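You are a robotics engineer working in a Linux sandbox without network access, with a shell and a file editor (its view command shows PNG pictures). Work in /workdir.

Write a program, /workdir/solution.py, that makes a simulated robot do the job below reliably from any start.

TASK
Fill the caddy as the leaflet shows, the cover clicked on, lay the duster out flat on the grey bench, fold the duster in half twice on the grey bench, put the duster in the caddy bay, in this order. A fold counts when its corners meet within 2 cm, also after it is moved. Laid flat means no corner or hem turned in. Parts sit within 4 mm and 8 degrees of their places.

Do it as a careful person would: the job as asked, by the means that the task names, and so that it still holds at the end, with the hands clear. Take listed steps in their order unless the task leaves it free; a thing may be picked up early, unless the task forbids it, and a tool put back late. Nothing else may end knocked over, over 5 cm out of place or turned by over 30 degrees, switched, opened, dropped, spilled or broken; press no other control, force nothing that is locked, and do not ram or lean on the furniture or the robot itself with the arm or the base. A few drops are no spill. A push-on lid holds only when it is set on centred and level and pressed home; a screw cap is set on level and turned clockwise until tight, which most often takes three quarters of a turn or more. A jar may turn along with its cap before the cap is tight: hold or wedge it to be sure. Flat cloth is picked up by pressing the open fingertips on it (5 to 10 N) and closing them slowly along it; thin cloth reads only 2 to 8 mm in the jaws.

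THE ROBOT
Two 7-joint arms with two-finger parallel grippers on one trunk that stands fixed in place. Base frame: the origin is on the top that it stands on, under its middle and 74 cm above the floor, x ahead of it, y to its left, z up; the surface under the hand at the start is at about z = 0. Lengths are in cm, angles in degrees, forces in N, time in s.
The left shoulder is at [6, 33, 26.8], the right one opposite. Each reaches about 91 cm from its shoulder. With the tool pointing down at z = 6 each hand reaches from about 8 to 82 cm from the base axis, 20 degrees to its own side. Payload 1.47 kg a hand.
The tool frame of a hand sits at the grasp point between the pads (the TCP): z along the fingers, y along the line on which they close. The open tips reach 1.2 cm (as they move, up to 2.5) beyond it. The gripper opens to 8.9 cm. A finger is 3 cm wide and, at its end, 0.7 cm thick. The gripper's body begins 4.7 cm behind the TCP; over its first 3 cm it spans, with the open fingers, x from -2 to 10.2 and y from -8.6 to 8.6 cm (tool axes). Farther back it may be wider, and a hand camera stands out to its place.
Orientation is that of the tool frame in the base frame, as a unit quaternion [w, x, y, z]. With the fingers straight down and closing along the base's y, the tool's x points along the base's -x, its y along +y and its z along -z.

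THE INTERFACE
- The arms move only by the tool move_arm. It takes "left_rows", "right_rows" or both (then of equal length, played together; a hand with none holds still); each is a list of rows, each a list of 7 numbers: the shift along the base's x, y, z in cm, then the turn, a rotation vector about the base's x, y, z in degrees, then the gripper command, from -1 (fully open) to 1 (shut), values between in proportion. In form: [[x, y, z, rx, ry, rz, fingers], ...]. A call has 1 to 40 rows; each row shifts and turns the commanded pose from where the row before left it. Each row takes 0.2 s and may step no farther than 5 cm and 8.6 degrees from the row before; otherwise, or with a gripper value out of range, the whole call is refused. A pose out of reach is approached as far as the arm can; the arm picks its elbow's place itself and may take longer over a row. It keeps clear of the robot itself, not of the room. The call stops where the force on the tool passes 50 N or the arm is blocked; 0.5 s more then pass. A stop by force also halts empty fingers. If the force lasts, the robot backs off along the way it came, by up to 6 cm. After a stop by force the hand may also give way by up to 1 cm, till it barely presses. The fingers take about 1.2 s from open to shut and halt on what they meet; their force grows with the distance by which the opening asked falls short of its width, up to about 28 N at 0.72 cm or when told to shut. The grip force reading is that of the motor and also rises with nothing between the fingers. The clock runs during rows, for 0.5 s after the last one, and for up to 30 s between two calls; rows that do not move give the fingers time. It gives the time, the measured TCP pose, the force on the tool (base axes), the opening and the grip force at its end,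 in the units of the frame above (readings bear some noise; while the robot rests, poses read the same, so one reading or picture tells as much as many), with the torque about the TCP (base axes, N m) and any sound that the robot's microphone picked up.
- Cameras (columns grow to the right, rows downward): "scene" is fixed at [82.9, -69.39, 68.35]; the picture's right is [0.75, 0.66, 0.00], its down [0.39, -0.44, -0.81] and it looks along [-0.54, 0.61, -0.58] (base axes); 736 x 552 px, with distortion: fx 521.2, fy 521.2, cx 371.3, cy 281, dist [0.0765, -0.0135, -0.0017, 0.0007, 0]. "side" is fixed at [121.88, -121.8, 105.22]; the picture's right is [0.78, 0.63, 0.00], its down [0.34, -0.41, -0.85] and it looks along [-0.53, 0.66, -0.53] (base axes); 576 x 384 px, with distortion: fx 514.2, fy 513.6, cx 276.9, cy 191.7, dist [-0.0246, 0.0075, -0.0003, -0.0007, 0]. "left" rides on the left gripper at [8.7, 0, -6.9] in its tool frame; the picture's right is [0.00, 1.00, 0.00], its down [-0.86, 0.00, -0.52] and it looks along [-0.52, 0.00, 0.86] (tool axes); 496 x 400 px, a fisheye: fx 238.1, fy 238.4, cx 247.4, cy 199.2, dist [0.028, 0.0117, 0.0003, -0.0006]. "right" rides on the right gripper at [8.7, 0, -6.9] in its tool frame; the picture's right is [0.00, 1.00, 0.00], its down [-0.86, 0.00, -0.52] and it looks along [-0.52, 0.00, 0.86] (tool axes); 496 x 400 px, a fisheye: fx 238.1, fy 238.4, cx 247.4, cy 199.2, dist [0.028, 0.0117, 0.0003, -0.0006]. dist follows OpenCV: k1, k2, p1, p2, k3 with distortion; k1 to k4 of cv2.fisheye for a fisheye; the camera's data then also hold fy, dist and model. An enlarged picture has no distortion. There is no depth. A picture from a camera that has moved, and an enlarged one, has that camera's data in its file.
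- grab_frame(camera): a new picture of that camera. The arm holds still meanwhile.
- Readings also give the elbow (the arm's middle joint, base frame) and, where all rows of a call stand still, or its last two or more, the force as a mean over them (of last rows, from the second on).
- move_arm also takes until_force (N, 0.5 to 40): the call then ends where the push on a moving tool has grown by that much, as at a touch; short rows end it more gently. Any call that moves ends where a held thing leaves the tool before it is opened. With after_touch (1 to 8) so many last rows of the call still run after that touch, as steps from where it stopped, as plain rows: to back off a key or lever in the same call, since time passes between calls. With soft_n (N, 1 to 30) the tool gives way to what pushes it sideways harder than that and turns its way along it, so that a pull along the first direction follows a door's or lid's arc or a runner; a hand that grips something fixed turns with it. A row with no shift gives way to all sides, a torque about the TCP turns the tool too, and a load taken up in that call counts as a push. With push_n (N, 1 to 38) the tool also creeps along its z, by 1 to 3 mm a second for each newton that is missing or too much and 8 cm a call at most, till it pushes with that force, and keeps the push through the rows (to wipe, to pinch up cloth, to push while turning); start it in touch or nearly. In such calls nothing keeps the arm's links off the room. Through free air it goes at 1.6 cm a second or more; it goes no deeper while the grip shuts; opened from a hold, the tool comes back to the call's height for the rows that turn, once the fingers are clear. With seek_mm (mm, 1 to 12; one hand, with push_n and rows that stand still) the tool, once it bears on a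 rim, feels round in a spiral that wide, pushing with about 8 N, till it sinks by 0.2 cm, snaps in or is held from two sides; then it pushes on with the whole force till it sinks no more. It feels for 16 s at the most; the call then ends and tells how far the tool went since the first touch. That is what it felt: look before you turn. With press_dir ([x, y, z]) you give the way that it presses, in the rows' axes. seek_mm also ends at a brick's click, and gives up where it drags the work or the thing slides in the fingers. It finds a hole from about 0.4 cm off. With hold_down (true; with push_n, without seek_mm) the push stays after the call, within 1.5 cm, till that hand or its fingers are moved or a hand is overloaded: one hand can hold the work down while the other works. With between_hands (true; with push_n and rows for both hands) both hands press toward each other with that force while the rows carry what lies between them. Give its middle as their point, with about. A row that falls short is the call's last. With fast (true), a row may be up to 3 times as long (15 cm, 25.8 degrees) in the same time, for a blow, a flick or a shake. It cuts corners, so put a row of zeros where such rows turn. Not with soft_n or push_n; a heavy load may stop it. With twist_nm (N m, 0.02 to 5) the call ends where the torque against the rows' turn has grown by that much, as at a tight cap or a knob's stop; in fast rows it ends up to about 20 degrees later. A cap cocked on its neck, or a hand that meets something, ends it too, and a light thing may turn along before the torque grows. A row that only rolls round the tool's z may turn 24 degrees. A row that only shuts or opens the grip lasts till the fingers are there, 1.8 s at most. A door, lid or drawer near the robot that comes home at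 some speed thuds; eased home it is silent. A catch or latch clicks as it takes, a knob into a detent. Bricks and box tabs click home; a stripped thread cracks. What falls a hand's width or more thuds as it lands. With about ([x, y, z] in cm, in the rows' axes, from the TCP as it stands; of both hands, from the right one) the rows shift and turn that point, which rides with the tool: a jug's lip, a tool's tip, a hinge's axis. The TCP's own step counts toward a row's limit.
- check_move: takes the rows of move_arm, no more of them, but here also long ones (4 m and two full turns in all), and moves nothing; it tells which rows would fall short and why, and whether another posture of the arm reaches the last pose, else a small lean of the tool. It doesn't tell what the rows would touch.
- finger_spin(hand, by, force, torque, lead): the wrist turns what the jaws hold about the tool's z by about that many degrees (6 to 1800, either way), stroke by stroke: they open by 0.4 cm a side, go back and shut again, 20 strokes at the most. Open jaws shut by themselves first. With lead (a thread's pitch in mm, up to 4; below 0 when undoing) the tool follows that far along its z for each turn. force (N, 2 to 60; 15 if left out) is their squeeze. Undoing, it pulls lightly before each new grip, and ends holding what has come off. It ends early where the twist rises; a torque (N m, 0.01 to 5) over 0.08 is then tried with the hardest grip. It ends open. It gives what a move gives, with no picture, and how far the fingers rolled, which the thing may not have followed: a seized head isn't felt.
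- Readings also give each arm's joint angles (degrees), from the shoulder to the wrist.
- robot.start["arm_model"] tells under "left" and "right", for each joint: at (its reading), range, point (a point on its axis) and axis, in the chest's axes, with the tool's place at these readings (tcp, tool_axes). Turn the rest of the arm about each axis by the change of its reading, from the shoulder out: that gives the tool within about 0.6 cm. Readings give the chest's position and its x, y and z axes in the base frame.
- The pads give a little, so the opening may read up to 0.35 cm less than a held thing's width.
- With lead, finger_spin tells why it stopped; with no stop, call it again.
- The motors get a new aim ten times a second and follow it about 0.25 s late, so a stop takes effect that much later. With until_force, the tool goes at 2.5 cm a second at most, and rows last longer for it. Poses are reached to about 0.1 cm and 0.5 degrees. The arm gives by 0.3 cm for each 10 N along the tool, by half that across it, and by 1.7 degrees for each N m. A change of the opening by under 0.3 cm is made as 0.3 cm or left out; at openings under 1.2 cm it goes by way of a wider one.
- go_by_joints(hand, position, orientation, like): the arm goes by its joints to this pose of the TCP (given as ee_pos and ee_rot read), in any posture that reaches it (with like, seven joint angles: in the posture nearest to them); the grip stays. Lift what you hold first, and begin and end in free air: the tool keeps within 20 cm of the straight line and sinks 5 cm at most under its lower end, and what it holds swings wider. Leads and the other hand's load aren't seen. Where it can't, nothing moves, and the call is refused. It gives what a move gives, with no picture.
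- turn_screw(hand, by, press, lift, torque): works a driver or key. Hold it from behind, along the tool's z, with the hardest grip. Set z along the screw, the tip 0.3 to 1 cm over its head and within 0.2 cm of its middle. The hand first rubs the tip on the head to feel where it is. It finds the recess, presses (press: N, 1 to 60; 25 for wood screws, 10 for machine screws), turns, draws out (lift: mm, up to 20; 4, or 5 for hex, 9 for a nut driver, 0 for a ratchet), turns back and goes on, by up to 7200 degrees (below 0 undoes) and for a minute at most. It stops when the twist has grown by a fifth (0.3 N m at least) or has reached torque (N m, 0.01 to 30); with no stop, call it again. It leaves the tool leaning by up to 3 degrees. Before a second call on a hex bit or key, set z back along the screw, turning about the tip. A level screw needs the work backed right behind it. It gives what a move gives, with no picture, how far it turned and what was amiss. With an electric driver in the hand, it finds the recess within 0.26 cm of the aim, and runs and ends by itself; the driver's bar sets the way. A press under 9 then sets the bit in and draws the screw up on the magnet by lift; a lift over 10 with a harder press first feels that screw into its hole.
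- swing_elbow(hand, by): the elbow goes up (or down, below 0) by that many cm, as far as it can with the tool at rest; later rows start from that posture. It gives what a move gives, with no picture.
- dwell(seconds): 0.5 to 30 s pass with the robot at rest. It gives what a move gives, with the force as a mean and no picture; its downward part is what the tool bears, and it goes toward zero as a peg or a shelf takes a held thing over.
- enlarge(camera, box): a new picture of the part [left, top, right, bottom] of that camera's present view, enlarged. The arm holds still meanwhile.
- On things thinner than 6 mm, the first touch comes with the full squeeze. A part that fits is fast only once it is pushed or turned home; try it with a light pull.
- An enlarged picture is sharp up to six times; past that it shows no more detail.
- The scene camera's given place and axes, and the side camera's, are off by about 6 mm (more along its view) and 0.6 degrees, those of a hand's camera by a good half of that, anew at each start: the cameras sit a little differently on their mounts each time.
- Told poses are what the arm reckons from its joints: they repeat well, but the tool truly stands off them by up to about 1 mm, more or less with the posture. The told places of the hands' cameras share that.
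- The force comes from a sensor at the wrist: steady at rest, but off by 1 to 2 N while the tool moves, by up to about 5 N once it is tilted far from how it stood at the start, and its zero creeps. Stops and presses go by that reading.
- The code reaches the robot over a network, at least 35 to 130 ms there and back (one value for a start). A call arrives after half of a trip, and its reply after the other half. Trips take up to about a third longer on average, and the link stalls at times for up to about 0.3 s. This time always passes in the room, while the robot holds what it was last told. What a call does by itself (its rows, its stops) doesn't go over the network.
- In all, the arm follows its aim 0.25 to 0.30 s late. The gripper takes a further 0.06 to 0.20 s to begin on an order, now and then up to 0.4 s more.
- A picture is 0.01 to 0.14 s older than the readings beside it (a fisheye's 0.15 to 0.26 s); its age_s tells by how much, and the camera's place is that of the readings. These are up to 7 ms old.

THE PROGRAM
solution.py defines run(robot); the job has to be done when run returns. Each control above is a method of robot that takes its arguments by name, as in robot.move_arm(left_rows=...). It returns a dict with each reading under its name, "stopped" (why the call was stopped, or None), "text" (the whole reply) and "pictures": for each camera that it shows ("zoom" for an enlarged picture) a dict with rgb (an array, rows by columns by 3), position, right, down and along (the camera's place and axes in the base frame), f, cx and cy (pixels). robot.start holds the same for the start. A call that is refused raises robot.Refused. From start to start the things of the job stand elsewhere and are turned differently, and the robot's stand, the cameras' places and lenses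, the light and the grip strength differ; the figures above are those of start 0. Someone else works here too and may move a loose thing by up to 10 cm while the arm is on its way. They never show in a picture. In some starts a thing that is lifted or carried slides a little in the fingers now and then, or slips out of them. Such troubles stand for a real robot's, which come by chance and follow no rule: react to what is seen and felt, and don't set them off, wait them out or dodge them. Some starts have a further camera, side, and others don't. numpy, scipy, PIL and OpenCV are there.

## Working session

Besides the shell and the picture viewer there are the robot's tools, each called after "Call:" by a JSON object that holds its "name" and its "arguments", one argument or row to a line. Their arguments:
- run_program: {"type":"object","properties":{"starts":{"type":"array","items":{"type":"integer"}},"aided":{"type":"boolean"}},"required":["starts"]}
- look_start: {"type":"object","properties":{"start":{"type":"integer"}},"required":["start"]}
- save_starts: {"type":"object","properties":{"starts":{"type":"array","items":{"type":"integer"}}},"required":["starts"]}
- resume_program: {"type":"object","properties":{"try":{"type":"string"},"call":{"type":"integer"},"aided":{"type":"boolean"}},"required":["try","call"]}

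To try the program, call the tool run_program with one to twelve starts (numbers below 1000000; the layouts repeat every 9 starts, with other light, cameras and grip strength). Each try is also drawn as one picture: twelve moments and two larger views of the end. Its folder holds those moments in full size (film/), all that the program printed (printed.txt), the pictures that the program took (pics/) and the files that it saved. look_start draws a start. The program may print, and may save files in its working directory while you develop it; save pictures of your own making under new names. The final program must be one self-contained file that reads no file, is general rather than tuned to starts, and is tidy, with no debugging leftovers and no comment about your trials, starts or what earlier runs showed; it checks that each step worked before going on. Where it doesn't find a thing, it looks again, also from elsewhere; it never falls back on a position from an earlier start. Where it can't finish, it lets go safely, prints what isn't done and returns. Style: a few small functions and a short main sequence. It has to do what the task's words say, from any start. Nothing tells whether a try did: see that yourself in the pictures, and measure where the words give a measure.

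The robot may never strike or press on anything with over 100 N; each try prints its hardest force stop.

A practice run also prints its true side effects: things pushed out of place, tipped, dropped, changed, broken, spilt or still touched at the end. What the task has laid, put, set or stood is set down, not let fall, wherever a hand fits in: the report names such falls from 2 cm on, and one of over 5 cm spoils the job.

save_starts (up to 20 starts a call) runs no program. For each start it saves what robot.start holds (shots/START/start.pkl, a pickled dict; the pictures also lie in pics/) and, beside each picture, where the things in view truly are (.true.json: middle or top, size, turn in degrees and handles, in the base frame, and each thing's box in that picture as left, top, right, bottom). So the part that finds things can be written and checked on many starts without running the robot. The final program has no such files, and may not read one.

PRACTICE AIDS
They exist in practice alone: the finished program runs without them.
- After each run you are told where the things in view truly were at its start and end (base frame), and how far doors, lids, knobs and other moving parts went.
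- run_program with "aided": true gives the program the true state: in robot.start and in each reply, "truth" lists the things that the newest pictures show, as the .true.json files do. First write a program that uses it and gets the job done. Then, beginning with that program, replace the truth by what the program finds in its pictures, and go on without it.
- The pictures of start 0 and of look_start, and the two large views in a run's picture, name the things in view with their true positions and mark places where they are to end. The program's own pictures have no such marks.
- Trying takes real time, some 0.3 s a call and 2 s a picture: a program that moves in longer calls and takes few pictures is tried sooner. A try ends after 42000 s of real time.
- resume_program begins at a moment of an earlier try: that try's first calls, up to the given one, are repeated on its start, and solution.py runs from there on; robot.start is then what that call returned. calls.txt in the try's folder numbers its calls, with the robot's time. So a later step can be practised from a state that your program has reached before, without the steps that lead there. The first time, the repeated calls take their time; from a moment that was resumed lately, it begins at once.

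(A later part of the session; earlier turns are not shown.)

```bash
cd /workdir && cat src/f_parts.py; cat dev/s12.py; cat dev/spy.py; cat dev/cspy.py; cat dev/ev4.py; cat dev/seq.sh
```

```text
# ---------------------------------------------------------------- filling the caddy

# In the leaflet's order: the grip's height on the upright part, how much of its foot the fingers leave free,
# its seat in the caddy, and what it goes onto.
Part = namedtuple('Part', 'grip foot seat onto')
PARTS = {'bottle': Part(7.1, .4, (-10, 6.9, .6), 'caddy'),
         'cover': Part(3.1, .3, (-10, 6.9, 9.15), 'bottle'),
         'black marker': Part(9, .1, (-12.35, 1.2, .6), 'caddy'),
         'orange marker': Part(9, .1, (-8, 1.2, .6), 'caddy'),
         'eraser': Part(1.9, 1.5, (-9.9, -5.6, .6), 'caddy')}
# What shows of a part in its seat.
SEATED = {**SHAPES, 'eraser': [block('red', 6.9, 3.55, 1.2, 3.15)]}
TILTS = sorted({side * tilt for side in (1, -1) for tilt in (0, 20, 35, 45, 55, 65, 90, 110, 135, 160)})
STILL = [0] * 7
GRIPPED = .8


def seat(eyes, name):
    p, axes = eyes.poses['caddy']
    return p + axes @ PARTS[name].seat, axes @ turn(UP, 90)


def slant(axes):
    """The angle in radians by which the z of some axes is off straight down."""
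    return np.arccos(np.clip(-axes[2, 2], -1, 1))


def depth(name, axes, point):
    """How far a part that is turned so reaches below one of its points."""
    return max(point @ axes[2], *(((point - piece.points) @ axes[2]).max() for piece in SHAPES[name]))


def passes(rig, name, feet, reach):
    """Whether a part whose foot takes this way clears all that stands about."""
    way = np.concatenate([np.linspace(*leg, 40) for leg in zip(feet, feet[1:])])
    posts = np.array([post for other, posts in rig.posts.items() if other != name for post in posts])
    aside = np.linalg.norm(way[:, None, :2] - posts[:, :2], axis=2) - posts[:, 2]
    return not ((aside < reach + .8) & (way[:, 2:] < posts[:, 3] + .5)).any()


def grasps(name, start, end, grip):
    """The ways to hold a part that is turned so at the start and the end: tool axes in its frame, TCP and width."""
    for yaw, tilt in product(range(0, 360, 90 if name == 'eraser' else 15), TILTS):
        hold = down(yaw, tilt)
        ups = start[2] @ hold, end[2] @ hold
        if ups[0][2] < -.6 and ups[1][2] < -.4 and max(abs(ups[0][1]), abs(ups[1][1])) < (.4 if name == 'eraser' else .2):
            width = round(np.ptp(SHAPES[name][0].points @ hold[:, 1]), 1)
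            deepest = min((PARTS[name].foot + 1.5 * abs(up[0]) - depth(name, axes, grip)) / up[2]
                          for up, axes in zip(ups, (start, end)))
            yield hold, grip - max(tip_length(width) - deepest, 0) * hold[:, 2], width


def transfers(rig, name, pose, goal, spins):
    """The strokes that could take a part from a pose to a goal, which may be spun about its own axis."""
    body, upright = SHAPES[name][0], min(pose[1][2, 2], goal[1][2, 2]) > .9
    grip = PARTS[name].grip * UP if upright else body.middle
    for (hold, tcp, width), level in product(grasps(name, pose[1], goal[1], grip), (9, 15)):
        first, start = pose[1] @ hold, pose[0] + pose[1] @ tcp
        back, opening = first[:, 2] / first[2, 2], min(width + 1.7, OPEN)
        hanging = max(depth(name, axes, tcp) for _, axes in (pose, goal))
        lifted = start + 4 * UP
        high = lifted + max(level + hanging - lifted[2], 0) * back
        feet = np.array([lifted, high, at_height(goal[0] + goal[1] @ tcp, high[2])]) - (pose[1] @ tcp if upright else hanging * UP)
        if not passes(rig, name, feet[1 - upright:], np.ptp(body.points[:, :2]) / 2 if upright else hanging + 2):
            continue
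        pick = [(start + rise * back, first, opening) for rise in (max(HOVER - start[2], 9), 5.5, 0)]
        for hand, spin in product(HANDS, spins):
            axes = goal[1] @ turn(UP, spin)
            end, last = goal[0] + axes @ tcp, axes @ hold
            swing = Rotation.from_matrix(last @ first.T).magnitude()
            path = pick + [(lifted, first, width), (high, first, width), (at_height(end, high[2]), last, width),
                           (end, last, width), (end - 6 * last[:, 2], last, opening)]
            if swing < 3:
                yield 1.6 * slant(first) + .8 * slant(last) + swing / 3 + level / 20 + width, {hand: path}, hand


def rests(rig, eyes, name):
    """Free places on the board and in the bay, and the poses in which a part could be put down there."""
    body = SHAPES[name][0]
    tumbles = [(0, 90)] if 'marker' in name else [(0, 0), (0, 90)] + [(0, -90), (90, 0), (-90, 0)] * (name == 'eraser')
    places = ('board', (-4, -4, .9)), ('board', (4, -4, .9)), ('caddy', (6, 0, .6))
    for tumble, (thing, place), yaw in product(tumbles, places, range(0, 360, 45)):
        place, axes = eyes.poses[thing][0] + eyes.poses[thing][1] @ place, turn(UP, yaw) @ turn((*tumble, 0), 1)
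        if thing == 'caddy' or passes(rig, name, [place, place], 4):
            yield place + depth(name, axes, body.middle) * UP - axes @ body.middle, axes


def plan_transfer(rig, eyes, name, ignore):
    """The strokes that take a part to its seat or else to a rest from where it can get there, and where they take it."""
    (p, axes), goal = eyes.poses[name], seat(eyes, name)
    spins = range(0, 360, 180 if name == 'eraser' else 30)
    if name != 'eraser' and axes[2, 2] < .9:
        axes = turn(UP, bearing(axes[:, 2])) @ lean(0, 180 - np.degrees(slant(axes)))
    options = list(transfers(rig, name, (p, axes), goal, spins))
    if rig.choose(options, ignore):
        return options, None
    for rest in rests(rig, eyes, name):
        options = list(transfers(rig, name, (p, axes), rest, [0]))
        if rig.choose(options, ignore) and rig.choose(transfers(rig, name, rest, goal, spins), ignore):
            return options, rest
    raise Setback(f'no safe way to take the {name}')


def pick(rig, eyes, name, hand, path):
    """Closes the fingers on a part, looking on the way whether it's still there. Gives the rest of the path."""
    _, near, grasp, *onward = path
    eyes.confirm(hand, name)
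    rig.move({hand: [near]})
    eyes.confirm(hand, name)
    rig.move({hand: [grasp]}, .5, until_force=5)
    short = (rig.pose(hand)[0] - grasp[0]) @ grasp[1]
    if np.linalg.norm(short) > 1.3:
        raise Setback(f'the fingers met something above the {name}')
    rig.grip([hand], 0)
    if abs(rig.width(hand) - onward[0][2]) > .6:
        raise Setback(f'the {name} is not in the fingers')
    return [(p + short[2] * axes[:, 2], axes, 0) for p, axes, _ in (grasp, *onward)]


def insert(rig, hand, waypoint):
    """Lowers a part till it bears, and feels for the hole if that is too high."""
    p, axes, _ = waypoint
    for force in (4, 6):
        rig.move({hand: [(p - 1.5 * UP, axes, 0)]}, .4, GRIPPED, until_force=force)
        if rig.pose(hand)[0][2] < p[2] + .5:
            return
    rig.play({hand: [STILL] * 3}, push_n=10, seek_mm=5, press_dir=[0, 0, -1])


def transfer(rig, eyes, name):
    """Takes a part to its seat; if the way there is spoilt, it is put back."""
    ignore = name, 'caddy', PARTS[name].onto
    options, rest = plan_transfer(rig, eyes, name, ignore)
    _, stroke, hand = rig.take_up(options, ignore)
    grasp, lifted, high, over, placed, _ = pick(rig, eyes, name, hand, stroke[hand])
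    try:
        rig.move({hand: [lifted, high, over]}, least=GRIPPED)
        if not rest and over[1][2, 2] < -.8:
            eyes.confirm(hand, 'caddy')
    except Setback:
        if rig.width(hand) > GRIPPED:
            rig.move({hand: [high, lifted]}, least=GRIPPED)
            insert(rig, hand, grasp)
        raise
    rig.sounds = ''
    insert(rig, hand, placed)
    rig.grip([hand], stroke[hand][-1][2])
    rig.move({hand: stroke[hand][-1:]})
    eyes.note(name, rest or seat(eyes, name))
    if rest:
        raise Setback(f'the {name} needs another grip')


def press_cover(rig, eyes):
    """Presses on the cover with the shut fingertips, ever harder, unless or until it is heard to snap on."""
    def clicked():
        return rig.sounds.rfind('snap') > rig.sounds.rfind('pop')

    if clicked():
        return
    top = seat(eyes, 'cover')[0] + 3.4 * UP
    options = []
    for hand, yaw, tilt in product(HANDS, range(0, 360, 30), (0, 15)):
        axes = down(yaw, tilt)
        tips = top + 1.5 * np.sign(tilt) * axes[:, 0]
        options.append((tilt / 5, {hand: [by_tips(tips + rise * UP, axes, 0) for rise in (7, 1)]}, hand))
    _, stroke, hand = rig.take_up(options, ignore=('cover', 'bottle'))
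    eyes.confirm(hand, 'caddy')
    rig.move(stroke)
    for force in (10, 18, 26, 33, 38):
        if not clicked():
            rig.play({hand: [STILL] * 8}, push_n=force, press_dir=[0, 0, -1])
    rig.rise()
    if not clicked() or not seated(eyes, 'cover'):
        raise Setback('the cover has not clicked on')


def seated(eyes, name):
    """Looks whether a part is in its seat."""
    views = eyes.review_caddy()
    pose, score = fit(views, SEATED[name], seat(eyes, name), LEVEL, [.6, .4, .25, .15])
    return score > .5 and np.abs(pose[0] - seat(eyes, name)[0]).max() < .5


def stow(rig, eyes, name):
    """Puts one part in its seat and looks whether it is there. On a later go it first looks where it has got to."""
    again = rig.whim > 0
    under_hand = min((rig.pose(hand)[0] for hand in HANDS), key=lambda p: p[2])
    if not (again and seated(eyes, name)):
        if again or name not in eyes.poses:
            places = [eyes.poses[thing][0] for thing in (name, 'board', 'caddy') if thing in eyes.poses]
            eyes.search(name, list(PARTS)[list(PARTS).index(name) + 1:], [under_hand] * again + places)
        transfer(rig, eyes, name)
        if not seated(eyes, name):
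            raise Setback(f'the {name} is not in its seat')
    eyes.note(name, seat(eyes, name))
    if name == 'cover':
        press_cover(rig, eyes)
    return True

# ---- study: hang-and-lay fold 1, carry B2 x2
_S=dict(tag=None,carries=0,next=None); _P['names']=('VAR',); VAR=''
_play=Rig.play
def play(s,rows,**how):
    r=_play(s,rows,**how); hands=list(rows)
    if _S['tag'] and s.pose(hands[0])[0][2]<7.2: snap(s,_S['tag'],hands)
    return r
Rig.play=play
_open=open_out
def open_out(*a): _S['next']=None; _open(*a)
_shelv=shelvings
def shelvings(*a): _S['next']='c%d'%_S['carries']; return _shelv(*a)
_pressed=lay_pressed
def lay_pressed(rig,stroke,*a):
    _S['tag']=None if a else _S['next']; _S['carries']+=str(_S['next'])[0]=='c'
    try: _pressed(rig,stroke,*a)
    finally: _S['tag']=None
_tend=tend_duster
def tend_duster(rig,eyes,folds):
    _S['n']=_S.get('n',0)+1
    if _S['n']>10: return True
    if not _S['carries']: return _tend(rig,eyes,folds)
    outline,views=see_duster(eyes); corners,stray=box_of(outline,folds[0]); creasing(views,corners)
    if _S['carries']>1 or rig.whim>1: return True
    folds[0]=carry(rig,eyes,shelvings(rig,eyes,corners),4)@folds[0]

# ---- dev spy
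import builtins, pickle, time
np.set_printoptions(precision=2,suppress=True,linewidth=200)
_LOG=open('log.txt','w'); _RIG=[]; _VIEWS=[]
def note(*a): builtins.print('[%.0f #%d]'%(_RIG[0].now['t'],_N[0]) if _RIG else '',*a,file=_LOG,flush=True)
def print(*a): note('PRINT',*a); builtins.print(*a)
_N=[0]
def _wrap(owner,name,show):
    f=owner[name] if isinstance(owner,dict) else getattr(owner,name)
    def g(*a,**k):
        r=f(*a,**k); show(r,*a,**k); return r
    if isinstance(owner,dict): owner[name]=g
    else: setattr(owner,name,g)
class _Robot:
    def __init__(s,r): s._r=r; s.start=r.start; s.Refused=r.Refused
    def __getattr__(s,n):
        def f(**k):
            _N[0]+=1
            try: x=getattr(s._r,n)(**k)
            except s.Refused as e: note('REFUSED',n,{a:np.round(b,1).tolist() if a!='hand' else b for a,b in k.items() if 'rows' not in a},str(e)[:100]); raise
            s.last=x
            ex=[l[:160] for l in x['text'].split('\n') if not l.startswith(('t:','left_','right_','chest','hardest','head pan','stops so','stopped','left joints','right joints'))] if n in('move_arm','go_by_joints') else []
            if n in('move_arm','go_by_joints') and (x['stopped'] or ex or len([a for a in k if 'rows' not in a]) and n=='move_arm'):
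                note(' ',n,{a:b for a,b in k.items() if 'rows' not in a and n=='move_arm'},*[f"{h[0]} {np.array(x[h+'_ee_pos'])} F{np.array(x[h+'_force']).round(1)} w{x[h+'_grip_width']}" for h in HANDS if h+'_rows' in k or k.get('hand')==h],(x['stopped'] or '')[:60],*ex)
            return x
        return f
_wrap(Rig,'__init__',lambda r,s,*a:_RIG.append(s))
_IN=[0]
_find=find
def find(views,name,*a):
    _IN[0]=1; r=_find(views,name,*a); _IN[0]=0
    note('find',name,r[0] and r[0][0],r[0] and 'yaw %.0f up %.2f'%(bearing(r[0][1][:,0]),r[0][1][2,2]),'%.2f'%r[1]); return r
_wrap(globals(),'fit',lambda r,views,pieces,pose,*a:_IN[0] or note('fit',len(views),[n for n in SHAPES if SHAPES[n] is pieces or SEATED[n] is pieces],r[0][0]-pose[0],'%.2f'%r[1]))
_wrap(Eyes,'shoot',lambda v,s,h,*a:_VIEWS.append(dict(n=_N[0],hand=h,pic=v.picture,fix=v.fix.copy(),truth=s.rig.robot.last.get('truth'),poses=dict(s.poses))))
_wrap(Rig,'choose',lambda r,s,*a,**k:r and len(next(iter(r[1].values())))>1 and note('chose %.2f'%r[0],list(r[1]),'room',s.margins([r[1]],*a[1:],**k)))
_run=run
def run(robot):
    t0=time.time()
    try: _run(_Robot(robot))
    finally:
        note('END real %.0f'%(time.time()-t0)); pickle.dump(_VIEWS,open('views.pkl','wb'))

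# ---- dev cloth spy
_P={}
def _truth():
    for t in _RIG[0].robot.last.get('truth') or []:
        if t['name']=='duster': return t
def _rel(t):
    c=np.array(t['own_corners']); D=np.linalg.norm(c[:,None,:2]-c[:,:2],axis=2)
    return 'open %.2f top %.1f '%(t['lies_open'],t['top_z'])+str(c.round(1).tolist()).replace(' ','')+' d '+str(np.sort(D[np.triu_indices(4,1)]).round(1))
def _saw(r,eyes):
    t=_truth(); _VIEWS[-1]['outline']=r[0]
    note('SEE',t and _rel(t))
_wrap(globals(),'see_duster',_saw)
_wrap(globals(),'box_of',lambda r,*a:note('BOX',str(r[0][:,:2].round(1).tolist()).replace(' ',''),'stray %.1f'%r[1]))
for _n in ('spread','fold_once','fold_again','carry'): _wrap(globals(),_n,lambda r,*a,n=_n:note('DID',n))
def _who(p):
    t=_truth()
    if not t: return '?'
    d=np.linalg.norm(np.array(t['own_corners'])*(1,1,0)-p,axis=1); return 'c%d:%.1f'%(d.argmin(),d.min())
_wrap(globals(),'hem_ends',lambda G,rig,outline:note('TIPS',*['%.1f %s'%(s,_who(p)) for s,p,_ in tips_of(outline)]))
_wrap(globals(),'spreads',lambda o,rig,sq,tips:note('TRY',*[_who(t[1]) for t in tips],len(o)))
_EV=[]
def _ev(kind,**k): _EV.append(dict(kind=kind,n=_N[0],par={a:globals()[a] for a in _P.get('names',())},**k)); pickle.dump(_EV,open('events.pkl','wb'))
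_pinch=pinch
def pinch(rig,stroke,layers):
    t=_truth()
    try: _pinch(rig,stroke,layers)
    finally: _ev('pinch',layers=layers,stroke=stroke,truth=t,w={h:rig.width(h) for h in stroke},pose={h:rig.pose(h) for h in stroke})
_wrap(globals(),'see_duster',lambda r,eyes:_ev('see',outline=r[0],truth=_truth()))
_wrap(globals(),'creasing',lambda r,*a:note('CREASE %.3f'%r))
for _n in ('fold_once','fold_again','carry'): _wrap(globals(),_n,lambda r,*a:_ev('lay',r=r,stroke=[e for e in _EV if e['kind']=='pinch'][-1]['stroke']))
def resume_from(path):
    def fill(rig,eyes):
        D=pickle.load(open(path,'rb'))
        for v in D: eyes.fix[v['hand']][:]=v['fix']
        for n,p in D[-1]['poses'].items(): eyes.note(n,p)
        return True
    globals()['fill_caddy']=fill
_SN=[]; _SC={}; _EYES=[]
_wrap(Eyes,'__init__',lambda r,s,*a:_EYES.append(s))
def _jpg(rgb,w=400): return cv2.imencode('.jpg',cv2.resize(rgb[...,::-1],(w,w*rgb.shape[0]//rgb.shape[1]),interpolation=cv2.INTER_AREA))[1]
def snap(rig,tag,hands,scene=True,span=16):
    T=[rig.pose(h)[0]+2.4*rig.pose(h)[1][:,2] for h in hands]
    for h,t in zip(hands,T):
        _SN.append((tag,_N[0],h,_jpg(_EYES[0].shoot(h,t-UP,span).picture['rgb']))); _VIEWS.pop()
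    if scene:
        P=rig.robot.start['pictures'].get('scene') or rig.robot.grab_frame(camera='scene')['pictures']['scene']
        d=np.mean(T,0)-P['position']; z=d@P['along']; c=np.array([P['cx']+P['f']*(d@P['right'])/z,P['cy']+P['f']*(d@P['down'])/z]); r=P['f']*(6+16*len(hands))/2/z
        c=np.clip(c,r,np.array(P['rgb'].shape[1::-1])-1-r)
        _SN.append((tag,_N[0],'scene',_jpg(rig.robot.enlarge(camera='scene',box=np.r_[c-r,c+r].astype(int).tolist())['pictures']['zoom']['rgb'],500)))
    t=_truth(); note('SNAP',tag,*[x.round(1) for x in T],t and str(np.round(t['own_corners'],1).tolist()).replace(' ',''))
    pickle.dump(_SN,open('snaps.pkl','wb'))
# layer offsets (u: from spine 1, v: from spine 2) relative to the bottom corner, after fold 1, fold 2 and the carry
import sys,glob,pickle,numpy as np
for d in sorted(sum((glob.glob('runs/'+g) for g in sys.argv[1:]),[])):
    try: E=pickle.load(open(d+'/events.pkl','rb'))
    except Exception: continue
    order=None
    for i,e in enumerate(E):
        if e['kind']!='lay': continue
        p=[x for x in E[:i] if x['kind']=='pinch'][-1]; see=next((x for x in E[i:] if x['kind']=='see'),None)
        if not see or not see['truth']: continue
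        T=see['truth']; c=np.array(T['own_corners']); mx=np.linalg.norm(c[:,None,:2]-c[:,:2],axis=2).max()
        show=lambda:' '.join('%4.1f,%4.1f|'%((c[k]-c[order[0]])@u,(c[k]-c[order[0]])@v) for k in order[1:])+' MAX %.1f w%.1f'%(mx,*p['w'].values())
        if len(e['stroke'])==2:
            u=e['r']; v=np.cross(u,[0,0,1.]); o=np.argsort(-c@v); R,L=(x[np.argsort(c[x,2])] for x in (o[:2],o[2:])); order=[*R,*L[::-1]]
            print('\n'+d[14:],*e['par'].values(),'F1 %4.1f,%4.1f %4.1f,%4.1f'%tuple((c[k[1]]-c[k[0]])@w for k in (R,L) for w in (u,v)),end='')
        elif order and p['layers']==2: print('  F2',*e['par'].values(),show(),end='')
        elif order and p['layers']==4:
            a0=np.cross(next(iter(p['stroke'].values()))[0][1][:,1],[0,0,1.]); a1=e['r']@a0; an=np.arctan2(a1[1],a1[0])-np.arctan2(a0[1],a0[0])
            Rz=np.array([[np.cos(an),-np.sin(an),0],[np.sin(an),np.cos(an),0],[0,0,1]]); u,v=Rz@u,Rz@v
            print('  CA',*e['par'].values(),show(),'o%.2f'%T['lies_open'],end='')
print()
for d in runs/$1; do echo -n "${d#*start}: "; grep -E "SEE|PRINT|DID|BOX|CREASE" $d/log.txt | sed -E 's/.*SEE open ([0-9.]+).*/\1/; s/.*stray (.*)/(\1)/; s/.*DID spread/S/; s/.*DID fold_once/F1/; s/.*DID fold_again/F2/; s/.*DID carry/C/; s/.*CREASE 0(.*)/c\1/; s/.*: (.{1,14}).*/[\1]/' | tr '\n' ' '; echo; done
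```

```bash
cd /workdir && for d in runs/0{48,49,50,55,56,57,58,59}_start*; do x=$(grep -h "PRINT" $d/log.txt | grep -v duster | sed -E 's/.*PRINT Setback \(placing the ([a-z ]+)\): (.{1,22}).*/\1:\2/; s/.*PRINT //' | uniq -c | sed -E 's/ +1 //; s/ +/ /g' | tr '\n' '|'); [ -n "$x" ] && echo "${d#runs/} $x"; done; grep -n "getcwd\|VAR" dev/s10.py | head -5
```

```text
048_start51 cover:the part slipped out|
048_start53 bottle:the caddy has moved| 4 cover:the cover has moved|eraser:the eraser is not in t| 5 eraser:no safe way for the ar|Not done: placing the eraser|
048_start56 eraser:the part slipped out|
048_start62  4 cover:the cover has moved|
048_start65 bottle:the bottle is not in i|cover:no safe way for the ar|
049_start64 bottle:the part slipped out|
049_start68  2 eraser:the part slipped out|eraser:the caddy has moved|
049_start70 cover:the cover is not in th|
049_start71  6 cover:the cover has moved|Not done: placing the cover|
049_start72 eraser:the eraser is not in t|eraser:the part slipped out|
049_start76 orange marker:the part slipped out| 5 orange marker:the fingers met someth|Not done: placing the orange marker|
050_start81 orange marker:it slipped out of the |
050_start85 cover:the cover has moved|
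050_start87 cover:the cover has moved|
055_start101 cover:the cover has moved|cover:no safe way to take th|cover:the cover has moved| 3 cover:no safe way to take th|
055_start94 eraser:the eraser has moved|
055_start95 cover:the cover has moved|
055_start96 bottle:it slipped out of the |
055_start98 bottle:it slipped out of the |cover:the cover has moved|cover:it slipped out of the |cover:the cover is not in th|cover:no safe way to take th| 2 cover:the cover is not to be| 2 cover:the cover is not in th|Not done: placing the cover|
055_start99 eraser:it slipped out of the |
056_start110  2 Setback (finding the caddy and the board): the board is not in sight|
056_start114 cover:the cover has moved|
057_start117 cover:the cover has moved|eraser:it slipped out of the | 2 eraser:the eraser is not in t|eraser:it slipped out of the |eraser:the eraser is not in i| 2 eraser:no safe way to take th|
057_start119 bottle:it slipped out of the | 7 bottle:no safe way to take th|Not done: placing the bottle|
057_start128 cover:the cover has moved|
058_start129 eraser:the eraser is not in t|
058_start134 bottle:it slipped out of the |
059_start141 bottle:it slipped out of the | 2 orange marker:it slipped out of the |orange marker:the orange marker is n| 5 orange marker:the orange marker has |Not done: placing the orange marker|
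059_start146 eraser:it slipped out of the |eraser:the eraser needs anoth|eraser:the eraser is not in t|eraser:it slipped out of the |
059_start148 eraser:the eraser is not in t|
059_start150 bottle:it slipped out of the |
3:_S=dict(tag=None,carries=0,next=None); _P['names']=('VAR',); VAR=''
19:    global VAR
20:    VAR=list(CARRY)[(_hash()//3+_S['carries'])%3]; bite,at,way,comb=CARRY[VAR]; note('CARRY',VAR); _S['next']='c%d%s'%(_S['carries'],VAR)
```

```bash
cd /workdir && sh dev/seq.sh '05[5-9]_*' | sed -E 's/ F1.*//; s/\([0-9.inf]+\) //g; s/ S / /g; s/0\././g' | cut -c1-110 | paste - - | column -t -s$'\t' | cut -c1-200
```

```text
bash: column: command not found
```

```bash
cd /workdir && sh dev/seq.sh '05[5-9]_*' | sed -E 's/ F1.*//; s/\([0-9.inf]+\) ?//g; s/ S / /g; s/0\././g' | cut -c1-120 | tr '\n' ';'; grep -n "_hash" dev/s10.py | head -2
```

```text
100: .29 .82 1.00 [680 #318] DID fold .52 [737 #347] DID fold .27 c.014 [810 #380] DID shelve .26 c.015 [866 #406] DID s;101: [the cover has ] [no safe way to] [the cover has ] [no safe way to] [no safe way to] [no safe way to] .29 .59 1.00 ;102: .29 .67 .50 .60 1.00 [943 #388] DID fold .53 [1002 #418] DID fold .27 c.202 [no safe way fo] .27 c.244 [no safe way;103: .29 .86 1.00 [651 #311] DID fold .53 [712 #343] DID fold .28 c.011 [786 #376] DID shelve .27 c.022 [836 #402] DID s;104: .29 .82 1.00 [676 #310] DID fold .49 [743 #344] DID fold .27 c.015 [816 #376] DID shelve .26 c.029 [867 #402] DID s;93: .29 .63 [the pinch miss] .60 [it slipped out] .62 .66 .99 1.00 [1020 #435] DID fold .50 [1067 #461] DID fold .26 c.0;94: [the eraser has] .29 .88 1.00 [727 #334] DID fold .51 [782 #362] DID fold .27 c.015 [856 #394] DID shelve .25 c.020 ;95: [the cover has ] .29 .77 1.00 [736 #350] DID fold .54 [791 #378] DID fold .28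 c.016 [866 #410] DID shelve .27 c.030 ;96: [it slipped out] .29 .82 1.00 [769 #356] DID fold .52 [825 #384] DID fold .27 c.014 [898 #416] DID shelve .25 c.013 ;97: .29 .75 .86 1.00 [796 #359] DID fold .50 [850 #386] DID fold .26 c.021 [913 #414] DID shelve .25 c.027 [963 #440] DI;98: [it slipped out] [the cover has ] [it slipped out] [the cover is n] [no safe way to] [the cover is n] [the cover is ;99: [it slipped out] .29 .76 .84 1.00 [808 #383] DID fold .52 [864 #412] DID fold .27 c.021 [936 #444] DID shelve .22 c.;105: .29 .82 1.00 ;106: .29 .73 .95 1.00 ;107: .29 .76 1.00 ;108: .29 .75 .86 1.00 ;109: .29 .73 .94 1.00 ;110: [the board is n] [the board is n] .29 .78 .98 1.00 ;111: .29 .74 [it slipped out] .21 .30 .42 .41 .58 .79 1.00 ;112: .29 .81 1.00 ;113: .29 .71 .94 1.00 ;114: [the cover has ] .29 .70 .95 1.00 ;115: .29 .76 .85 1.00 ;116: .29 .70 1.00 ;117: [the cover has ] [it slipped out] [the eraser is ] [the eraser is ] [it slipped out] [the eraser is ] [no safe way ;118: .29 .77 1.00 ;119: [it slipped out] [no safe way to] [no safe way to] [no safe way to] [no safe way to] [no safe way to] [no safe way ;120: .29 .66 .89 1.00 ;121: .29 .74 .85 1.00 ;122: .29 .77 .96 1.00 ;123: .29 .80 .92 1.00 ;124: .29 .76 .86 .94 1.00 ;125: .29 .49 .89 [the pinch miss] .90 1.00 ;126: .29 .76 .99 ;127: .29 .73 1.00 ;128: [the cover has ] .29 .64 .59 .53 .54 .57 .76 1.00 ;129: [the eraser is ] .29 .54 .44 C .52 .64 .84 1.00 ;130: .29 .77 .84 1.00 ;131: .29 .72 .93 1.00 ;132: .29 .76 .92 1.00 ;133: .29 .77 .93 1.00 1.00 ;134: [it slipped out] .29 .91 1.00 ;135: .29 .77 1.00 ;136: .29 .78 1.00 ;137: .29 .70 .99 1.00 ;138: .29 .84 1.00 ;139: .29 .76 1.00 ;140: .29 .79 .84 1.00 ;141: [it slipped out] [it slipped out] [it slipped out] [the orange mar] [the orange mar] [the orange mar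] [the orange m;142: .29 .76 .83 1.00 ;143: .29 .79 1.00 ;144: .29 .79 .93 .79 1.00 ;145: .29 .89 1.00 ;146: [it slipped out] [the eraser nee] [the eraser is ] [it slipped out] .29 .44 .51 .46 .50 .49 .44 .47 .49 .47 ;147: .29 .69 1.00 .99 ;148: [the eraser is ] .29 .76 .94 1.00 ;149: .29 .91 1.00 ;150: [it slipped out] .29 .75 .92 1.00 ;151: .29 .45 .63 1.00 ;152: .29 .74 .94 .99 1.00 ;4:def _hash(): return int(abs(_RIG[0].robot.start['pictures']['scene']['position'][0])*100)
20:    VAR=list(CARRY)[(_hash()//3+_S['carries'])%3]; bite,at,way,comb=CARRY[VAR]; note('CARRY',VAR); _S['next']='c%d%s'%(_S['carries'],VAR)
```

```bash
cd /workdir && grep -n "orange\|PRINT" runs/059_start141/log.txt | head -20 | cut -c1-170; awk '/PRINT.*orange.*slipped/{c++} c==2' runs/059_start141/log.txt | head -32 | cut -c1-260
```

```text
8:[94 #51] find orange marker [ 32.19 -26.48   1.25] yaw 106 up 1.00 0.75
16:[120 #62] PRINT Setback (placing the bottle): it slipped out of the fingers
22:[151 #79] find orange marker [ 32.16 -26.55   1.25] yaw 119 up 1.00 0.76
66:[375 #178] fit 1 ['orange marker'] [ 0.04 -0.02  0.  ] 0.77
67:[376 #180] fit 1 ['orange marker'] [-0.03 -0.14  0.  ] 0.64
70:[387 #185] PRINT Setback (placing the orange marker): it slipped out of the fingers
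72:[410 #195] fit 2 ['orange marker'] [ 0.03  0.38 -0.07] 0.21
73:[424 #202] find orange marker [ 36.77 -11.89   0.57] yaw 70 up 0.00 0.85
77:[437 #207] fit 1 ['orange marker'] [-0.18 -0.17  0.  ] 0.84
78:[438 #209] fit 1 ['orange marker'] [-0.19 -0.04  0.  ] 0.88
81:[446 #213] PRINT Setback (placing the orange marker): it slipped out of the fingers
83:[461 #221] fit 2 ['orange marker'] [-0.09  0.21 -1.36] 0.19
84:[482 #230] find orange marker [40.11 -5.03  0.83] yaw 74 up 0.00 0.86
88:[491 #235] fit 1 ['orange marker'] [-0.08 -0.09 -0.  ] 0.79
89:[493 #237] fit 1 ['orange marker'] [-0.11 -0.04  0.  ] 0.82
95:[543 #253] fit 2 ['orange marker'] [-0.27  0.56 -2.07] 0.39
96:[543 #253] PRINT Setback (placing the orange marker): the orange marker is not in its seat
98:[557 #260] fit 2 ['orange marker'] [-0.32  0.1  -0.92] 0.20
99:[578 #270] find orange marker [31.2  40.28  1.38] yaw 157 up -0.00 0.90
103:[591 #276] fit 1 ['orange marker'] [-0.79 -0.42  0.  ] 0.80
[446 #213] PRINT Setback (placing the orange marker): it slipped out of the fingers
[461 #221] fit 2 ['caddy'] [ 0.03 -0.1   0.  ] 0.64
[461 #221] fit 2 ['orange marker'] [-0.09  0.21 -1.36] 0.19
[482 #230] find orange marker [40.11 -5.03  0.83] yaw 74 up 0.00 0.86
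[482 #230] find eraser None None 0.00
[482 #230] chose 5.55 ['left'] room [2.46]
[482 #230] chose 4.74 ['left'] room [2.11]
[491 #235] fit 1 ['orange marker'] [-0.08 -0.09 -0.  ] 0.79
[493 #237] fit 1 ['orange marker'] [-0.11 -0.04  0.  ] 0.82
[493 #238]   move_arm {'until_force': 5} l [44.89  4.85  3.2 ] F[ 0.4  0.3 -0.5] w3.04 
[506 #243]   move_arm {'until_force': 4} l [38.34 28.51 15.08] F[0.3 0.3 0.8] w1.35 stopped in row 30 (left hand): the force on the tool changed
[513 #244]   move_arm {'until_force': 6} l [38.35 28.52 15.08] F[0.4 0.3 0.7] w1.35 stopped in row 2 (left hand): the force on the tool changed 
[514 #245]   move_arm {'push_n': 10, 'seek_mm': 5, 'press_dir': [0, 0, -1]} l [38.03 28.91 14.78] F[ 1.  -0.8  5.9] w1.4  the left tool went since the first touch: [-0.36, 0.37, -0.28]
[543 #253] fit 2 ['caddy'] [-0.01  0.02 -0.  ] 0.80
[543 #253] fit 2 ['orange marker'] [-0.27  0.56 -2.07] 0.39
[543 #253] PRINT Setback (placing the orange marker): the orange marker is not in its seat
[557 #260] fit 2 ['caddy'] [0.09 0.08 0.  ] 0.57
[557 #260] fit 2 ['orange marker'] [-0.32  0.1  -0.92] 0.20
[578 #270] find orange marker [31.2  40.28  1.38] yaw 157 up -0.00 0.90
[578 #270] find eraser None None 0.00
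[578 #270] chose 4.70 ['left'] room [1.13]
[578 #270] chose 5.75 ['left'] room [2.96]
[591 #276] fit 1 ['orange marker'] [-0.79 -0.42  0.  ] 0.80
[591 #276] PRINT Setback (placing the orange marker): the orange marker has moved
[598 #281] fit 2 ['caddy'] [-0.08 -0.07 -0.  ] 0.62
[598 #281] fit 2 ['orange marker'] [0.2  0.65 0.42] 0.16
[604 #285] find orange marker [31.05 40.16  1.29] yaw 44 up 0.00 0.91
[604 #285] find eraser None None 0.00
[604 #285] chose 6.35 ['left'] room [2.72]
[604 #285] chose 5.98 ['left'] room [2.87]
[610 #288] fit 1 ['orange marker'] [-0.71 -0.32  0.  ] 0.80
[610 #288] PRINT Setback (placing the orange marker): the orange marker has moved
```

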